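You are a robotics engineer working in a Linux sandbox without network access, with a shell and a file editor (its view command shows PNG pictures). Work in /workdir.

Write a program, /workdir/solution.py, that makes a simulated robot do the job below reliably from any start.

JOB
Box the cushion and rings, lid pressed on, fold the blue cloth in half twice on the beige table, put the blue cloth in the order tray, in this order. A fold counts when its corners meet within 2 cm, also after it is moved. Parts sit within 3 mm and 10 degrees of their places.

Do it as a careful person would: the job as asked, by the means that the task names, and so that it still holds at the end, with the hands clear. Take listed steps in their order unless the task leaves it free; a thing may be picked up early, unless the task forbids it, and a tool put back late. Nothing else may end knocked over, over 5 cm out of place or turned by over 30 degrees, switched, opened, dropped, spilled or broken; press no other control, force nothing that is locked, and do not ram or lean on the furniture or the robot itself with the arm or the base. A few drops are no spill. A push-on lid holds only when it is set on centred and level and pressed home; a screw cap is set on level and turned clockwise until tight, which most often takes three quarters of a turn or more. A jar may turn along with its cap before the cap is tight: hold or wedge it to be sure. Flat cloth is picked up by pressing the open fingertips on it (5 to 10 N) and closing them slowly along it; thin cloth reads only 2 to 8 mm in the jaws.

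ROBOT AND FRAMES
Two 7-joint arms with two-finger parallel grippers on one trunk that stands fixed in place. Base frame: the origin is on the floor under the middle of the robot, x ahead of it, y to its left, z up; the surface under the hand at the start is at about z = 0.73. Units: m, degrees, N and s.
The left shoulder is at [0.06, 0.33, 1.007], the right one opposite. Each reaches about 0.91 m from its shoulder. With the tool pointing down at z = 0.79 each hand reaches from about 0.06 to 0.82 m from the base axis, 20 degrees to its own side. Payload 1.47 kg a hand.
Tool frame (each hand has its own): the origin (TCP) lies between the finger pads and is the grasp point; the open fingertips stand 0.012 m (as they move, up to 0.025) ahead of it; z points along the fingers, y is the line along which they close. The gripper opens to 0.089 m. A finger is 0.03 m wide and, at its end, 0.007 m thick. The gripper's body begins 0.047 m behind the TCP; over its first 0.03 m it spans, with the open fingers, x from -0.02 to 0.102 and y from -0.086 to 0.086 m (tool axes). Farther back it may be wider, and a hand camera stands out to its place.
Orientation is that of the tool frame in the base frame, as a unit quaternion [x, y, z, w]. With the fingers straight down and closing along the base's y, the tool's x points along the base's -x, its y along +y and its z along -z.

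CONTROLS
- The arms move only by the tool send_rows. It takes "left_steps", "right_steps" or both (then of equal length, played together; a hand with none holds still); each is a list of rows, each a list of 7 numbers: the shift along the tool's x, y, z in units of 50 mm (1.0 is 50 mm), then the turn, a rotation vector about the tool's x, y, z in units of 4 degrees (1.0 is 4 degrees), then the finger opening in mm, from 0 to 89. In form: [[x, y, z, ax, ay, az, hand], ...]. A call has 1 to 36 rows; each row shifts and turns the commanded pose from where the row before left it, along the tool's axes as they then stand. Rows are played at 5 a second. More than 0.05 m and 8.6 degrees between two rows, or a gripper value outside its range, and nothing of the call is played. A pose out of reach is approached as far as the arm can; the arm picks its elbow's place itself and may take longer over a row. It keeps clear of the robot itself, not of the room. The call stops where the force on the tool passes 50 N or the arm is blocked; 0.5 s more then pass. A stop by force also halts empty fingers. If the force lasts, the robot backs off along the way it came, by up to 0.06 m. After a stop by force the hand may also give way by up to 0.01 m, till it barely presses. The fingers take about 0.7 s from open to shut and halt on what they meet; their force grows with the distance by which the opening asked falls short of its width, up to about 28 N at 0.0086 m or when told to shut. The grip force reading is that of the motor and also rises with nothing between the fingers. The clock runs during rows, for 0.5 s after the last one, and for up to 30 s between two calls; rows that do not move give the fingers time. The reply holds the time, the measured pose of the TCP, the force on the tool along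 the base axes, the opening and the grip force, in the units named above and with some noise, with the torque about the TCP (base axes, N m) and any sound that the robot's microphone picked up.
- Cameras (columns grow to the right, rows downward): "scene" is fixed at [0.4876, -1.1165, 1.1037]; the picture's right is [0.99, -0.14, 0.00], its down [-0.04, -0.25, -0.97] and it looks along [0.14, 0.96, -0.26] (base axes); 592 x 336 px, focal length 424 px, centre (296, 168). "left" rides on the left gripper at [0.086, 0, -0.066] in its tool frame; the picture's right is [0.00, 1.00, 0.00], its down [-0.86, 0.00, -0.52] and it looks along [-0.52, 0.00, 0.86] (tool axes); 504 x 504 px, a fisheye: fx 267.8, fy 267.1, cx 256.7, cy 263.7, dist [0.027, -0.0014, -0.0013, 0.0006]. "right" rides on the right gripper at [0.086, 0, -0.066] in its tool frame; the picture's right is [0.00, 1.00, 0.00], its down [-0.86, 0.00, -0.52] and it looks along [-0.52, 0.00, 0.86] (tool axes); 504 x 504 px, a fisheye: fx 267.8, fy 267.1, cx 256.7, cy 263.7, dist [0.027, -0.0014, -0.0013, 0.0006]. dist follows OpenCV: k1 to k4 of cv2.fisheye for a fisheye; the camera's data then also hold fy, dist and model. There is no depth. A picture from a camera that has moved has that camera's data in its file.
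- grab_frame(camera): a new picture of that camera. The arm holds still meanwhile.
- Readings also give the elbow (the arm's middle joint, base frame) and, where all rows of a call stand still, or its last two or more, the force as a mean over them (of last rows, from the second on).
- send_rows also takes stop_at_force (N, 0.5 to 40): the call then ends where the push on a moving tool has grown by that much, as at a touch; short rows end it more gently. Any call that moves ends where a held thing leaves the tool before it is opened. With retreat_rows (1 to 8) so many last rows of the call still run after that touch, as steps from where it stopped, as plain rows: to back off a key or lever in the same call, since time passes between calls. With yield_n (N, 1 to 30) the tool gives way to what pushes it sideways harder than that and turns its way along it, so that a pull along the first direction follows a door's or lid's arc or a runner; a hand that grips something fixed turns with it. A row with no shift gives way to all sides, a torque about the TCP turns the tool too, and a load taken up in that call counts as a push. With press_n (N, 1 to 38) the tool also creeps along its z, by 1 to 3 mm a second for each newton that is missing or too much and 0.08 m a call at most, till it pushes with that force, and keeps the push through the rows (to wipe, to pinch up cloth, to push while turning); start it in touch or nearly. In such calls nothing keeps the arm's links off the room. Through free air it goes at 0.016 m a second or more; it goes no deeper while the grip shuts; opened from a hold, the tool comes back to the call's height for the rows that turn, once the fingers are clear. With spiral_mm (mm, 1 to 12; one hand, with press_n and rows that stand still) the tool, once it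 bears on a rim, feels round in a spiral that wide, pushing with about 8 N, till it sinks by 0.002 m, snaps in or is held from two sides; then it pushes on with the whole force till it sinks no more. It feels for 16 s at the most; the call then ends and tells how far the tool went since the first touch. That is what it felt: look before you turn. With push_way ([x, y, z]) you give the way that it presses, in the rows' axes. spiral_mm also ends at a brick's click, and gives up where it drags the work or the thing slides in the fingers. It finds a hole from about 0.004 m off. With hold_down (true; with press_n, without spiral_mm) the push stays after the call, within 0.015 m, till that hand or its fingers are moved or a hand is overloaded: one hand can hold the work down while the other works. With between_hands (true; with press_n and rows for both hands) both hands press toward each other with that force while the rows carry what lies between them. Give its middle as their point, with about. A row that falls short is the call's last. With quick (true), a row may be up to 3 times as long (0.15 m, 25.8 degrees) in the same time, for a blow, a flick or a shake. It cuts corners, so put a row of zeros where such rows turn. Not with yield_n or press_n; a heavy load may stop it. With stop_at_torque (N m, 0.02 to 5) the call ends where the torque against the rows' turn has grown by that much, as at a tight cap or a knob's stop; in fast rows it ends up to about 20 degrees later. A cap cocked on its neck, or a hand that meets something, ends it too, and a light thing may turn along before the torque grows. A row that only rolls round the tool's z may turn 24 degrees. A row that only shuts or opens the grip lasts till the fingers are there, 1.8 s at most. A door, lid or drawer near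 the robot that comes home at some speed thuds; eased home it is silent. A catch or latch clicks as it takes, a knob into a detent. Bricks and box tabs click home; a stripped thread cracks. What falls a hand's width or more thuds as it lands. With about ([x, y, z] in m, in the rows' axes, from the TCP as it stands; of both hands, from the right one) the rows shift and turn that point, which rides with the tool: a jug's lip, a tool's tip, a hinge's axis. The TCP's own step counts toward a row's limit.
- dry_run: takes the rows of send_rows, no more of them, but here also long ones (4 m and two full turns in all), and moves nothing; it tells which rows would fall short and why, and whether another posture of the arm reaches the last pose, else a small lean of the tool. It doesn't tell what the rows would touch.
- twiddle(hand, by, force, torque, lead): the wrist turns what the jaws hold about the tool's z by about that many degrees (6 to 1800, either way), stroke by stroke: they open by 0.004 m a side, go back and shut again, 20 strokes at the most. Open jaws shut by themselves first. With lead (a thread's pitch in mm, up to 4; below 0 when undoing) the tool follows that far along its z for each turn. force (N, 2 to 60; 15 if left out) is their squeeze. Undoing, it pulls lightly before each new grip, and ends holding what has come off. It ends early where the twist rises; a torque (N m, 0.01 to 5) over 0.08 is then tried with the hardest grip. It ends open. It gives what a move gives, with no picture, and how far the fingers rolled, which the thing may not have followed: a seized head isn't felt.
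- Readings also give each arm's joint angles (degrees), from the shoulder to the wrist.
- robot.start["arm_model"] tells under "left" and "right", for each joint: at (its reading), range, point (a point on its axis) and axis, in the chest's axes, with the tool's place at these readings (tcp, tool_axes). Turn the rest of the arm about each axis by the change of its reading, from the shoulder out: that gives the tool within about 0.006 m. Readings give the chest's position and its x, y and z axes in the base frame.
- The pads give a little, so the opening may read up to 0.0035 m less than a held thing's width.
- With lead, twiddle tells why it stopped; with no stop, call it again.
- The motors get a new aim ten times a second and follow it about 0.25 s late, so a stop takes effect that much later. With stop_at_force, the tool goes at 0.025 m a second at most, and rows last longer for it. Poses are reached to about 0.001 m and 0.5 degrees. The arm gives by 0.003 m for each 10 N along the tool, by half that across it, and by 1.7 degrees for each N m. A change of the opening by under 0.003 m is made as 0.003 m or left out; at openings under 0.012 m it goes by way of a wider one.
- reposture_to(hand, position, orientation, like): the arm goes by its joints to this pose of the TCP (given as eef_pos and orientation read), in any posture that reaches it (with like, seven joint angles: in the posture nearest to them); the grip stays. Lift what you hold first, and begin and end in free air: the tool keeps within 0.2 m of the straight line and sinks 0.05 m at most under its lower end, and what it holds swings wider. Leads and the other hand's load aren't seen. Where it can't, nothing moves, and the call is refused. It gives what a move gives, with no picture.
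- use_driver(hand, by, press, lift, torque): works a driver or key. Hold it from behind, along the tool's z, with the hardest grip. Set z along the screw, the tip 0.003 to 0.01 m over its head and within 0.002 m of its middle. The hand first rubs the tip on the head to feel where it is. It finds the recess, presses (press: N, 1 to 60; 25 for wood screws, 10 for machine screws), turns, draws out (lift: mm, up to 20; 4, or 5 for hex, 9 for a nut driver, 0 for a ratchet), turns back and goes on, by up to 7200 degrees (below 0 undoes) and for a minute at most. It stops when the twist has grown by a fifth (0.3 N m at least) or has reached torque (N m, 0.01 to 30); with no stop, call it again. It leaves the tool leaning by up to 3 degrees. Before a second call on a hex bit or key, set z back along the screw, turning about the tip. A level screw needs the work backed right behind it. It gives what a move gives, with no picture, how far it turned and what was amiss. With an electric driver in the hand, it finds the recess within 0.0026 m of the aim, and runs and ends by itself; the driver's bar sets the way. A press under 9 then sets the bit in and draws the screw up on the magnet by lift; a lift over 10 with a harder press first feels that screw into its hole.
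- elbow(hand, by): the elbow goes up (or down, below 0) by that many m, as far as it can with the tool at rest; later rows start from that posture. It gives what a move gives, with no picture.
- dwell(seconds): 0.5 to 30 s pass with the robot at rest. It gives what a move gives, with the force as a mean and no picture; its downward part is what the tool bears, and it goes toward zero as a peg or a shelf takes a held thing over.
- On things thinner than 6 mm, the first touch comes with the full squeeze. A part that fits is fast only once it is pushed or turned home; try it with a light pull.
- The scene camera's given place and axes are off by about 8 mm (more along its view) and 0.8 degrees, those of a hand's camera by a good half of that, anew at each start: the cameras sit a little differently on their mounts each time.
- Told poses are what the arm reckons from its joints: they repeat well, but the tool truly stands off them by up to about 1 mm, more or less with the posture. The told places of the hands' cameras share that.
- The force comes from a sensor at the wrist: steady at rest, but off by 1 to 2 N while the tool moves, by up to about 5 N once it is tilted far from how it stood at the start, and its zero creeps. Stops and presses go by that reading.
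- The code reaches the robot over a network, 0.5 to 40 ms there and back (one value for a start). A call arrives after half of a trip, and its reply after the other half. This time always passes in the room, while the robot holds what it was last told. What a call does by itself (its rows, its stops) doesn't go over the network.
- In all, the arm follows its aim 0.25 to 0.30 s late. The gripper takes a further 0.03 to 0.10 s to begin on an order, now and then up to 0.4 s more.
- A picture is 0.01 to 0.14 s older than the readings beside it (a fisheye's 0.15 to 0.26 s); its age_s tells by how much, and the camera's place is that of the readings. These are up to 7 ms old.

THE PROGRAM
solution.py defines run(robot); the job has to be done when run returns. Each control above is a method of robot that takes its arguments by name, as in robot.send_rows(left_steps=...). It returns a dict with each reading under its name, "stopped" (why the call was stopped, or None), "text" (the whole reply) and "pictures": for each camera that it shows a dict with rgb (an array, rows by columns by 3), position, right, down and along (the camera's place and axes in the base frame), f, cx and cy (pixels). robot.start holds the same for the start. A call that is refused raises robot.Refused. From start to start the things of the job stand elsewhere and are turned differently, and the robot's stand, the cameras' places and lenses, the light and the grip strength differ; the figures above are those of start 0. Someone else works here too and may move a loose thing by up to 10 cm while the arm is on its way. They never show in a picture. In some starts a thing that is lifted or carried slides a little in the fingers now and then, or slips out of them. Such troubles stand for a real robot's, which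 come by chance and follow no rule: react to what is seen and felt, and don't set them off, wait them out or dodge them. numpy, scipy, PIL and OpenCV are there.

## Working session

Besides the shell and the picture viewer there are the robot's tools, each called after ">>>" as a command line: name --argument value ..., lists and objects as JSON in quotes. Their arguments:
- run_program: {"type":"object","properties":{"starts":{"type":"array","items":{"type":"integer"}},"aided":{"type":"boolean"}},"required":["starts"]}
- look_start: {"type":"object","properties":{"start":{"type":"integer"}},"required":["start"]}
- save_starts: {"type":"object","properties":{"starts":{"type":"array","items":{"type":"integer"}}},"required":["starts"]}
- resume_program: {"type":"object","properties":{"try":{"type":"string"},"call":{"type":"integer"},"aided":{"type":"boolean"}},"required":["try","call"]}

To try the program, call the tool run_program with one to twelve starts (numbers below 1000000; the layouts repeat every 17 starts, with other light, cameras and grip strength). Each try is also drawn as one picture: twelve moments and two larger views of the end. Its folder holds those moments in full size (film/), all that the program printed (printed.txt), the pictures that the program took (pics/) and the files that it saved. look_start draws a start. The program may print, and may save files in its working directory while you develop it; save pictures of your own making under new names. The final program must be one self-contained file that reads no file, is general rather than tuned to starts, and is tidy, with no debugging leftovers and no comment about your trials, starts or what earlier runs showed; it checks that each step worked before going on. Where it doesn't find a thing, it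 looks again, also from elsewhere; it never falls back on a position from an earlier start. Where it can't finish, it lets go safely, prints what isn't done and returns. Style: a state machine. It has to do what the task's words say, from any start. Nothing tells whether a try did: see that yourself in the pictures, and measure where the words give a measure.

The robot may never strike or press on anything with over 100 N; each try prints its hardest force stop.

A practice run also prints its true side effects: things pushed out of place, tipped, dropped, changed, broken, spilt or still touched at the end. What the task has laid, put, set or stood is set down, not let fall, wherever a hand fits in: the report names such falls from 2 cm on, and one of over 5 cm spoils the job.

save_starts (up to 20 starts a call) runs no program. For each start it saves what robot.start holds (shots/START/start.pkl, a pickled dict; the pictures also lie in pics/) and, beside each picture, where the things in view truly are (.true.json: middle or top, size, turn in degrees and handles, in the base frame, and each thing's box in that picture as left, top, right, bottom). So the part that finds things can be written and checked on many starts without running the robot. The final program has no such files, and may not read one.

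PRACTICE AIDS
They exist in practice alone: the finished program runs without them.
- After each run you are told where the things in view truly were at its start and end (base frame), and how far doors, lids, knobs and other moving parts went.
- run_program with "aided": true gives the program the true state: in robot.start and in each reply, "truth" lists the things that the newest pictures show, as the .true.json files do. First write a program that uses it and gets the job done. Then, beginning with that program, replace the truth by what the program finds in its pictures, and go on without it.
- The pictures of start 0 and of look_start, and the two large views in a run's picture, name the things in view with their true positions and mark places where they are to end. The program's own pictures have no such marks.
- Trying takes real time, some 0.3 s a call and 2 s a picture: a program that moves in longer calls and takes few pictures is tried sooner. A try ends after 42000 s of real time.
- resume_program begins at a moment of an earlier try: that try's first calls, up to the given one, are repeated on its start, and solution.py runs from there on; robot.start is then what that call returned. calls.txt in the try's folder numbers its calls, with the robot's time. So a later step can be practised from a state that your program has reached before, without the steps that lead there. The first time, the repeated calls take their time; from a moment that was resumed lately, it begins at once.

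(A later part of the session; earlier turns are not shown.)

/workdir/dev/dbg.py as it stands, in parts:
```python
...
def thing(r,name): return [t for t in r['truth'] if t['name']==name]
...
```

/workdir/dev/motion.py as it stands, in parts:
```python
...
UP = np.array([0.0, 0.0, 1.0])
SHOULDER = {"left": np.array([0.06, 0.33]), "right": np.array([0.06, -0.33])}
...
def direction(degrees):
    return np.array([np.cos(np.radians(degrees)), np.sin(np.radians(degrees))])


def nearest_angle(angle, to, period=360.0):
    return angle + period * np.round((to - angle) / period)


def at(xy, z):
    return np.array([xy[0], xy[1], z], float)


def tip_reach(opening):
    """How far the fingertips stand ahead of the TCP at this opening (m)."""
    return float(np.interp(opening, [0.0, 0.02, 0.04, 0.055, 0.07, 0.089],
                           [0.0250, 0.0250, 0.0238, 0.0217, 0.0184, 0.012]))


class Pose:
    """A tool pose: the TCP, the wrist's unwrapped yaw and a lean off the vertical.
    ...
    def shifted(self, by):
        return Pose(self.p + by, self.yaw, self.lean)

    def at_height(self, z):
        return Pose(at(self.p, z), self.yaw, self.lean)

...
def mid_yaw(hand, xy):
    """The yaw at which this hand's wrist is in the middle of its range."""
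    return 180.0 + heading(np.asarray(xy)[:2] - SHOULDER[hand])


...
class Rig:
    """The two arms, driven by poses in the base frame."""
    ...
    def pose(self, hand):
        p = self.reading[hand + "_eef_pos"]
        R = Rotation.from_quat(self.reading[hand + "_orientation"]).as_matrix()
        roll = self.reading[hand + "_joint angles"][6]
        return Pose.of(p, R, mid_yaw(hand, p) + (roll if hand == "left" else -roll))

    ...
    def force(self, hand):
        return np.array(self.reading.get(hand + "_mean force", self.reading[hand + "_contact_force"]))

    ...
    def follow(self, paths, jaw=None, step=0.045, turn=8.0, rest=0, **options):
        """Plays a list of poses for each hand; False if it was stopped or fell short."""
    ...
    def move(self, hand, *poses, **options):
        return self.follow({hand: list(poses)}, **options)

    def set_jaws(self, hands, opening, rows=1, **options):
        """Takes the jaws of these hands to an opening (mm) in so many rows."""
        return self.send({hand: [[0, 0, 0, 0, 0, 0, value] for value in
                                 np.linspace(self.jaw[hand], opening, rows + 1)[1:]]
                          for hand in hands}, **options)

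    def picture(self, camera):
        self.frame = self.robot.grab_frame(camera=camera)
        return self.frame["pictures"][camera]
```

View /workdir/v/a.png

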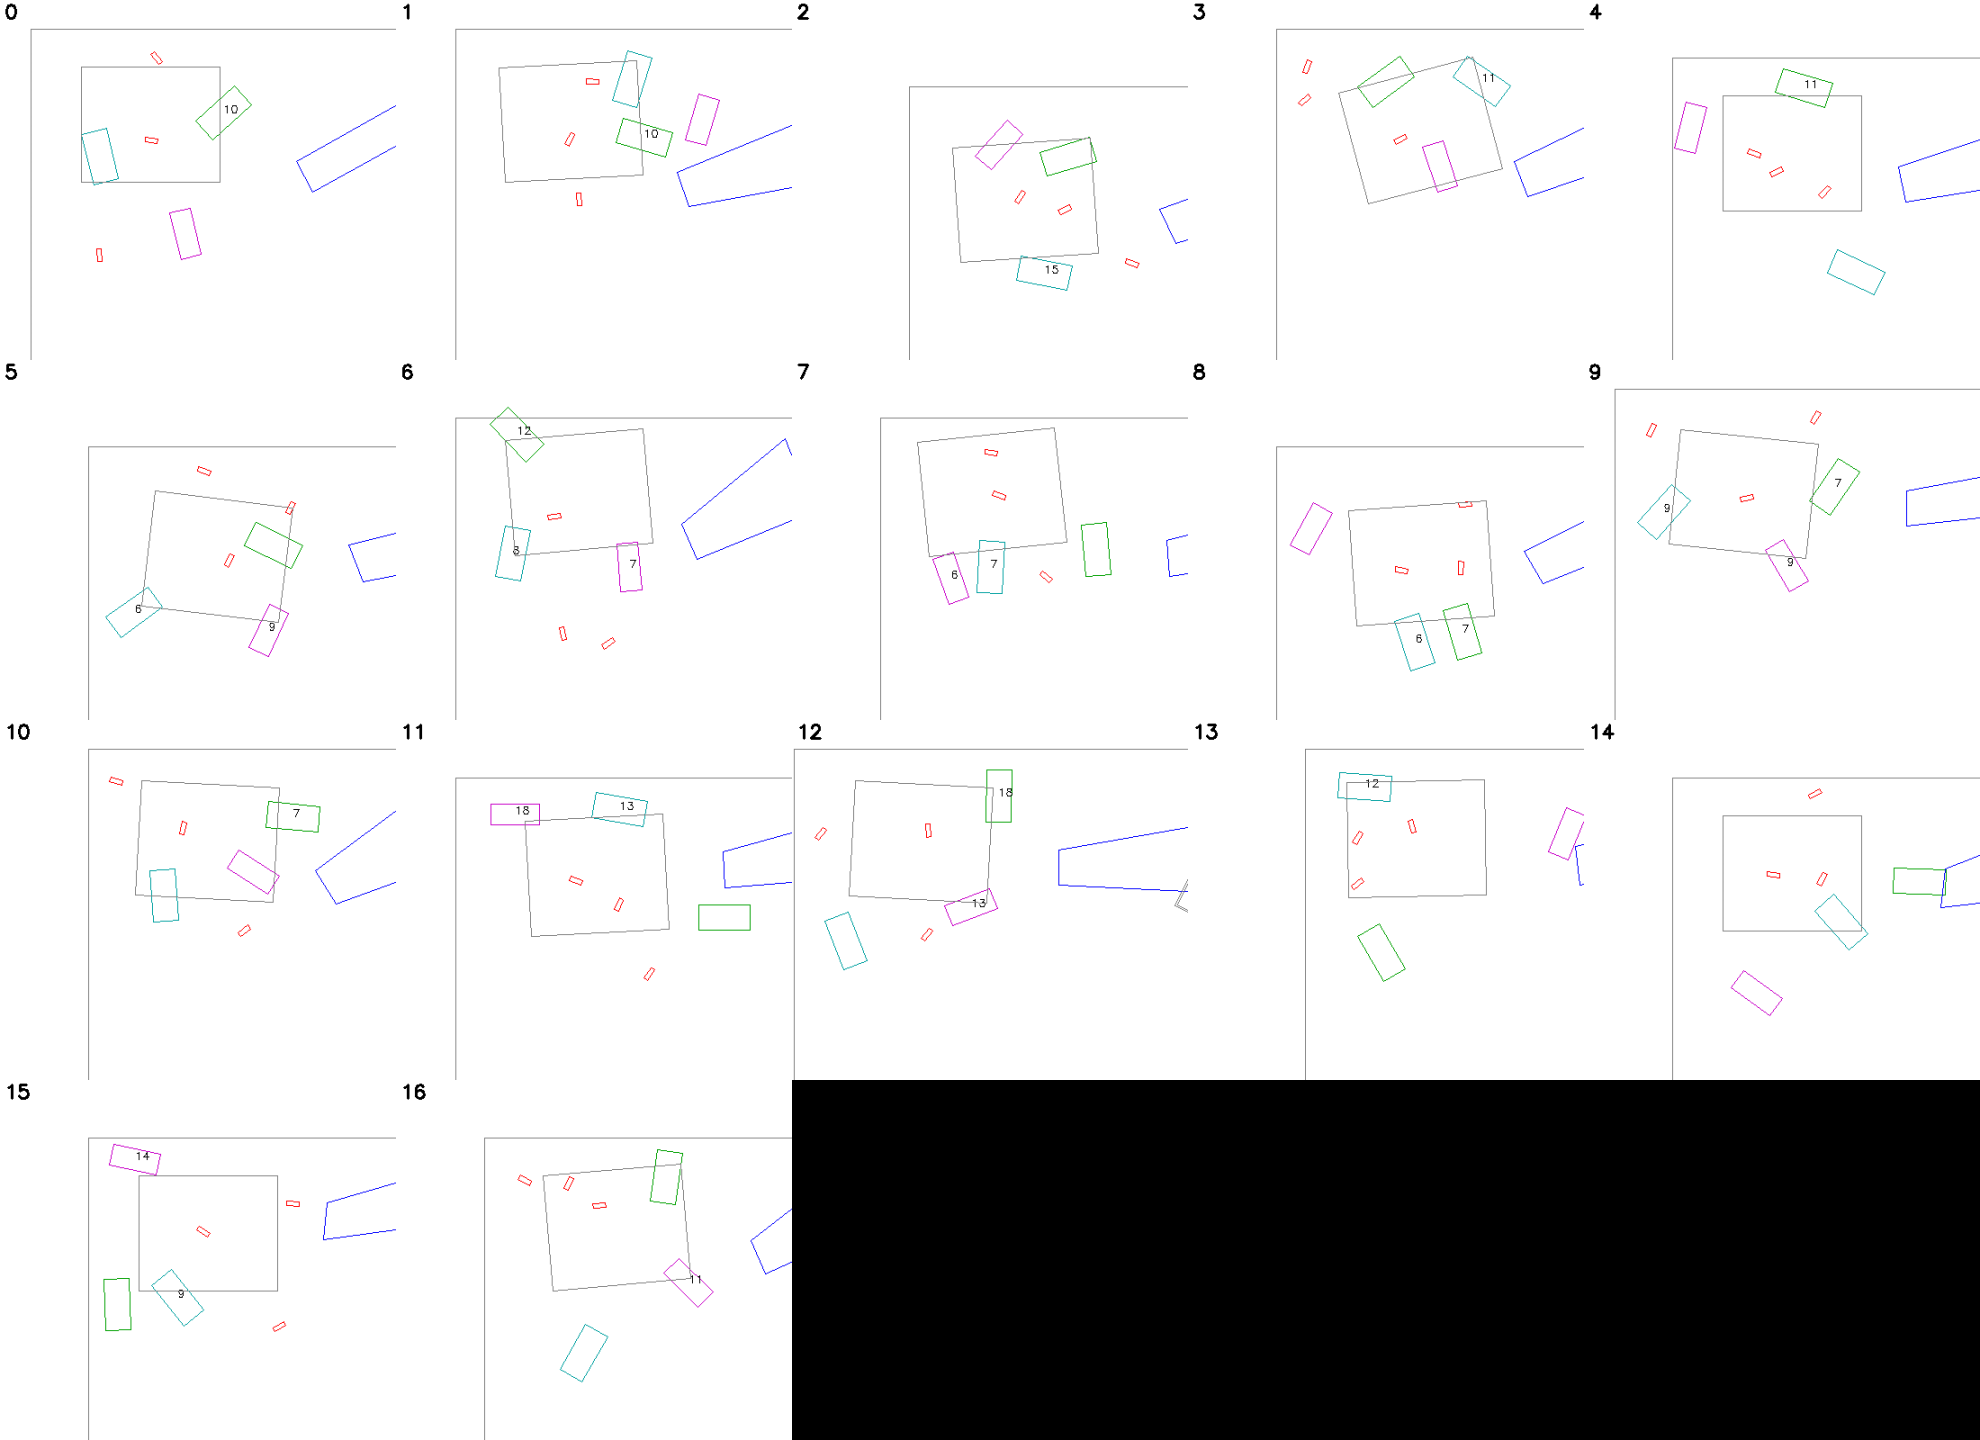

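```bash
cd /workdir && cat > dev/a1.py <<'EOF'
H='right'
def run(robot):
    import sys; sys.stdout=open('log.txt','w',1)
    b=Rig(robot); data=[]; K={}
    def snap(tag):
        pic=b.picture(H); data.append((tag,pic,b.frame.get('truth'),{k:v for k,v in b.reading.items() if k not in('pictures','truth','text')}))
        pickle.dump(data,open('a1.pkl','wb')); return b.frame
    def sh(tag):
        r=b.reading; print(tag,'t',r['time'],r[H+'_eef_pos'],'F',b.force(H),'M',r[H+'_moment'],'w',r[H+'_grip_width'],r[H+'_grasp_force'],r['stopped'],{k:v for k,v in r.items() if not k.startswith(('left_','right_','chest')) and k not in('time','stopped','text','pictures','truth')})
    b.follow({'left':[Pose([0.3,0.55,1.0],200)],H:[Pose([0.36,-0.25,1.02],180)]},rest=2)
    T=snap('survey0')
    b.move(H,Pose([0.45,-0.15,1.0],270),rest=2); snap('survey1')
    b.move(H,Pose([0.45,-0.35,1.0],90),rest=2); snap('survey2')
    tab=thing(T,'beige table')[0]; board=thing(T,'grey work board')[0]
    obst=[np.array(t['centre'][:2]) for t in T['truth'] if t['name'] in('ring box lid','ring cushion','copper ring')]
    cands=[np.array([board['centre'][0]+dx,board['centre'][1]+dy]) for dx in (0.19,0.21) for dy in np.arange(-0.12,0.13,0.02)]
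    spot=max(cands,key=lambda c:min(0.11,min(np.linalg.norm(c-o) for o in obst))-0.05*np.linalg.norm(c-SHOULDER[H]))
    Y=180.0; print('spot',spot)
    def go(p,yaw,jaw=None,**k):
        b.move(H,b.pose(H).at_height(max(0.85,b.pose(H).p[2])),Pose(at(p,0.85),yaw),Pose(p,yaw),jaw=jaw,rest=2,**k)
    def pick(name,t,depth,opening):
        for k in range(2):
            c=np.array(t['centre']); yaw=nearest_angle(t['yaw'],mid_yaw(H,c),180)
            go(at(c[:2]-0.03*direction(yaw),c[2]+0.075),yaw,jaw=opening if k else 89); F=snap(name+' look')
            t=min(thing(F,name),key=lambda q:np.linalg.norm(np.array(q['centre'])-c))
        print(t); c=np.array(t['centre']); yaw=nearest_angle(t['yaw'],mid_yaw(H,c),180)
        z=c[2]+t['size'][2]/2-depth+tip_reach(t['size'][1])
        b.move(H,Pose(at(c,z+0.03),yaw)); b.move(H,Pose(at(c,z),yaw),step=0.01,stop_at_force=5,rest=2); sh('down'); snap(name+' pre')
        b.set_jaws([H],0,5); sh('shut')
        b.move(H,b.pose(H).shifted(0.03*UP),step=0.015,rest=2); snap(name+' held'); sh('lifted')
        return z-c[2]
    def held(name):
        F=snap(name+' above'); p=b.pose(H).p
        t=min(thing(F,name),key=lambda q:np.linalg.norm(np.array(q['centre'])-p)); print(t,thing(F,'ring box'),thing(F,'ring cushion')); return t,F
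    # box
    dz=pick('ring box',thing(T,'ring box')[0],0.012,64)
    go(at(spot,0.738+dz+0.012),Y); held('ring box')
    b.move(H,b.pose(H).shifted(-0.02*UP),step=0.004,stop_at_force=6,rest=2); sh('box touch')
    b.set_jaws([H],0,3,press_n=10); sh('box pressed'); held('ring box')
    b.set_jaws([H],60,3); b.move(H,b.pose(H).shifted(0.04*UP),rest=2); F=snap('box placed'); box=thing(F,'ring box')[0]; print(box)
    def insert(name,goal,zc,force,dz,off=(0,0)):
        go(at(goal,zc+dz+0.03),Y); t,F=held(name)
        err=np.array(t['centre'][:2])-b.pose(H).p[:2]
        aim=goal-[err[0],0]+off; print('aim',aim,'nominal z',zc+dz)
        b.move(H,Pose(at(aim,zc+dz+0.022),Y),rest=2)
        b.move(H,Pose(at(aim,zc+dz-0.002),Y),step=0.002,stop_at_force=5,rest=2); sh(name+' touch'); held(name)
        for f in (8,force):
            b.set_jaws([H],0,6,press_n=f); sh(name+f' pressed {f}')
        held(name)
    dz=pick('ring cushion',thing(T,'ring cushion')[0],0.009,56)
    insert('ring cushion',np.array([box['centre'][0],spot[1]]),0.745,20,dz)
    b.set_jaws([H],52,3); b.move(H,b.pose(H).shifted(0.04*UP),rest=2); F=snap('cushion placed'); cu=thing(F,'ring cushion')[0]; print(cu,thing(F,'ring box'))
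    b.move(H,Pose(at(spot,0.79),Y),jaw=20,rest=2); b.move(H,Pose(at(spot,0.775),Y),step=0.003,stop_at_force=5); sh('touch cushion')
    for f in (10,30): b.set_jaws([H],20,5,press_n=f); sh(f'push {f}')
    b.move(H,b.pose(H).shifted(0.04*UP),rest=2); F=snap('cushion pushed'); cu=thing(F,'ring cushion')[0]; print(cu,thing(F,'ring box'))
    for k,t in enumerate(thing(T,'copper ring')):
        dz=pick('copper ring',t,0.009,26)
        insert('copper ring',np.array([cu['centre'][0]+(k-1)*0.026,spot[1]]),cu['centre'][2]+0.012,15,dz)
        b.set_jaws([H],18,3); b.move(H,b.pose(H).shifted(0.04*UP),rest=2); F=snap('ring placed'); print(thing(F,'copper ring'))
    dz=pick('ring box lid',thing(T,'ring box lid')[0],0.018,64)
    insert('ring box lid',np.array([box['centre'][0],spot[1]]),0.7615,36,dz)
    b.set_jaws([H],60,3); b.move(H,b.pose(H).shifted(0.04*UP),rest=2); F=snap('lid placed'); print(F['truth'])
    b.move(H,Pose(at(spot,0.815),Y),jaw=20,rest=2); b.move(H,Pose(at(spot,0.79),Y),step=0.003,stop_at_force=5); sh('touch lid')
    for f in (10,38): b.set_jaws([H],20,6,press_n=f); sh(f'push {f}')
    b.move(H,b.pose(H).shifted(0.04*UP),rest=2); F=snap('lid pushed'); print(F['truth'])
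EOF
cat dev/motion.py dev/camera.py dev/dbg.py dev/a1.py > solution.py
```

```text
(no output)
```

>>> run_program --starts '[0,14]' --aided true

```text
start 0: the program ran to its end; ended at 167 s after 141 calls; force stops 1, the hardest at 50 N; side effects: none; picture: runs/011_start0/film.png
truly, at the start (base frame, m): ring box middle [0.346, -0.172, 0.746], turned 132.0 degrees; ring cushion middle [0.556, -0.238, 0.742], turned -166.0 degrees; copper ring middle [0.394, -0.297, 0.75], turned -97.0 degrees; copper ring middle [0.593, -0.387, 0.741], turned 5.0 degrees; copper ring middle [0.251, -0.288, 0.741], turned -143.0 degrees; ring box lid middle [0.422, -0.386, 0.754], turned 14.0 degrees; blue cloth middle [0.414, 0.066, 0.751], its own corners [[0.482, 0.007, 0.731], [0.414, 0.086, 0.731], [0.319, 0.152, 0.731], [0.475, 0.034, 0.736]], 18% lying open; beige table top [0.596, 0.052, 0.73], turned 90.0 degrees; order tray top [0.431, 0.35, 0.734], turned -103.0 degrees; grey work board middle [0.366, -0.298, 0.737], turned -90.0 degrees; order tray middle [0.431, 0.35, 0.744], turned -103.0 degrees
truly, at the end (base frame, m): ring box middle [0.574, -0.321, 0.738], turned -179.0 degrees; ring cushion middle [0.574, -0.319, 0.751], turned -179.0 degrees; copper ring middle [0.538, -0.279, 0.734], turned 178.0 degrees; copper ring middle [0.565, -0.27, 0.741], turned -1.0 degrees; copper ring middle [0.602, -0.314, 0.763], turned 175.0 degrees; ring box lid middle [0.566, -0.328, 0.776], turned 0.0 degrees; blue cloth middle [0.414, 0.066, 0.751], its own corners [[0.482, 0.007, 0.731], [0.414, 0.086, 0.731], [0.319, 0.152, 0.731], [0.475, 0.034, 0.736]], 18% lying open; beige table top [0.596, 0.052, 0.73], turned 90.0 degrees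; order tray top [0.431, 0.35, 0.734], turned -103.0 degrees; grey work board middle [0.366, -0.298, 0.737], turned -90.0 degrees; purple bead middle [0.574, -0.338, 0.521], turned -90.0 degrees; copper cube middle [0.636, -0.338, 0.521], turned -90.0 degrees; black work board middle [0.636, -0.243, 0.516], turned -90.0 degrees; order tray middle [0.431, 0.35, 0.744], turned -103.0 degrees

start 14: the program ran to its end; ended at 187 s after 141 calls; force stops 0; side effects: none; picture: runs/011_start14/film.png
truly, at the start (base frame, m): ring box middle [0.43, 0.023, 0.738], turned -92.0 degrees; ring cushion middle [0.624, -0.26, 0.742], turned -126.0 degrees; copper ring middle [0.419, -0.231, 0.75], turned 83.0 degrees; copper ring middle [0.426, -0.147, 0.75], turned -30.0 degrees; copper ring middle [0.278, -0.159, 0.741], turned 119.0 degrees; ring box lid middle [0.501, -0.113, 0.754], turned 41.0 degrees; blue cloth middle [0.441, 0.179, 0.747], its own corners [[0.476, 0.059, 0.737], [0.443, 0.174, 0.731], [0.326, 0.285, 0.731], [0.511, 0.195, 0.731]], 31% lying open; beige table top [0.646, 0.152, 0.73], turned 90.0 degrees; order tray top [0.432, 0.451, 0.734], turned -100.0 degrees; order tray middle [0.432, 0.451, 0.744], turned -100.0 degrees; grey work board middle [0.416, -0.198, 0.737], turned -90.0 degrees
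truly, at the end (base frame, m): ring box middle [0.639, -0.137, 0.738], turned 180.0 degrees; ring cushion middle [0.638, -0.137, 0.746], turned 180.0 degrees; copper ring middle [0.612, -0.137, 0.758], turned 0.0 degrees; copper ring middle [0.639, -0.137, 0.758], turned 0.0 degrees; ring box lid middle [0.632, -0.137, 0.767], turned 0.0 degrees; blue cloth middle [0.441, 0.179, 0.747], its own corners [[0.473, 0.051, 0.738], [0.443, 0.174, 0.731], [0.326, 0.285, 0.731], [0.511, 0.195, 0.731]], 31% lying open; beige table top [0.646, 0.152, 0.73], turned 90.0 degrees; order tray top [0.432, 0.451, 0.734], turned -100.0 degrees; grey work board middle [0.416, -0.198, 0.737], turned -90.0 degrees; order tray middle [0.432, 0.451, 0.744], turned -100.0 degrees; black work board middle [0.686, -0.143, 0.516], turned -90.0 degrees; copper cube middle [0.686, -0.238, 0.521], turned -90.0 degrees; white bead middle [0.686, -0.298, 0.519], turned -90.0 degrees; loop cap middle [0.758, -0.268, 0.527], turned -90.0 degrees
```

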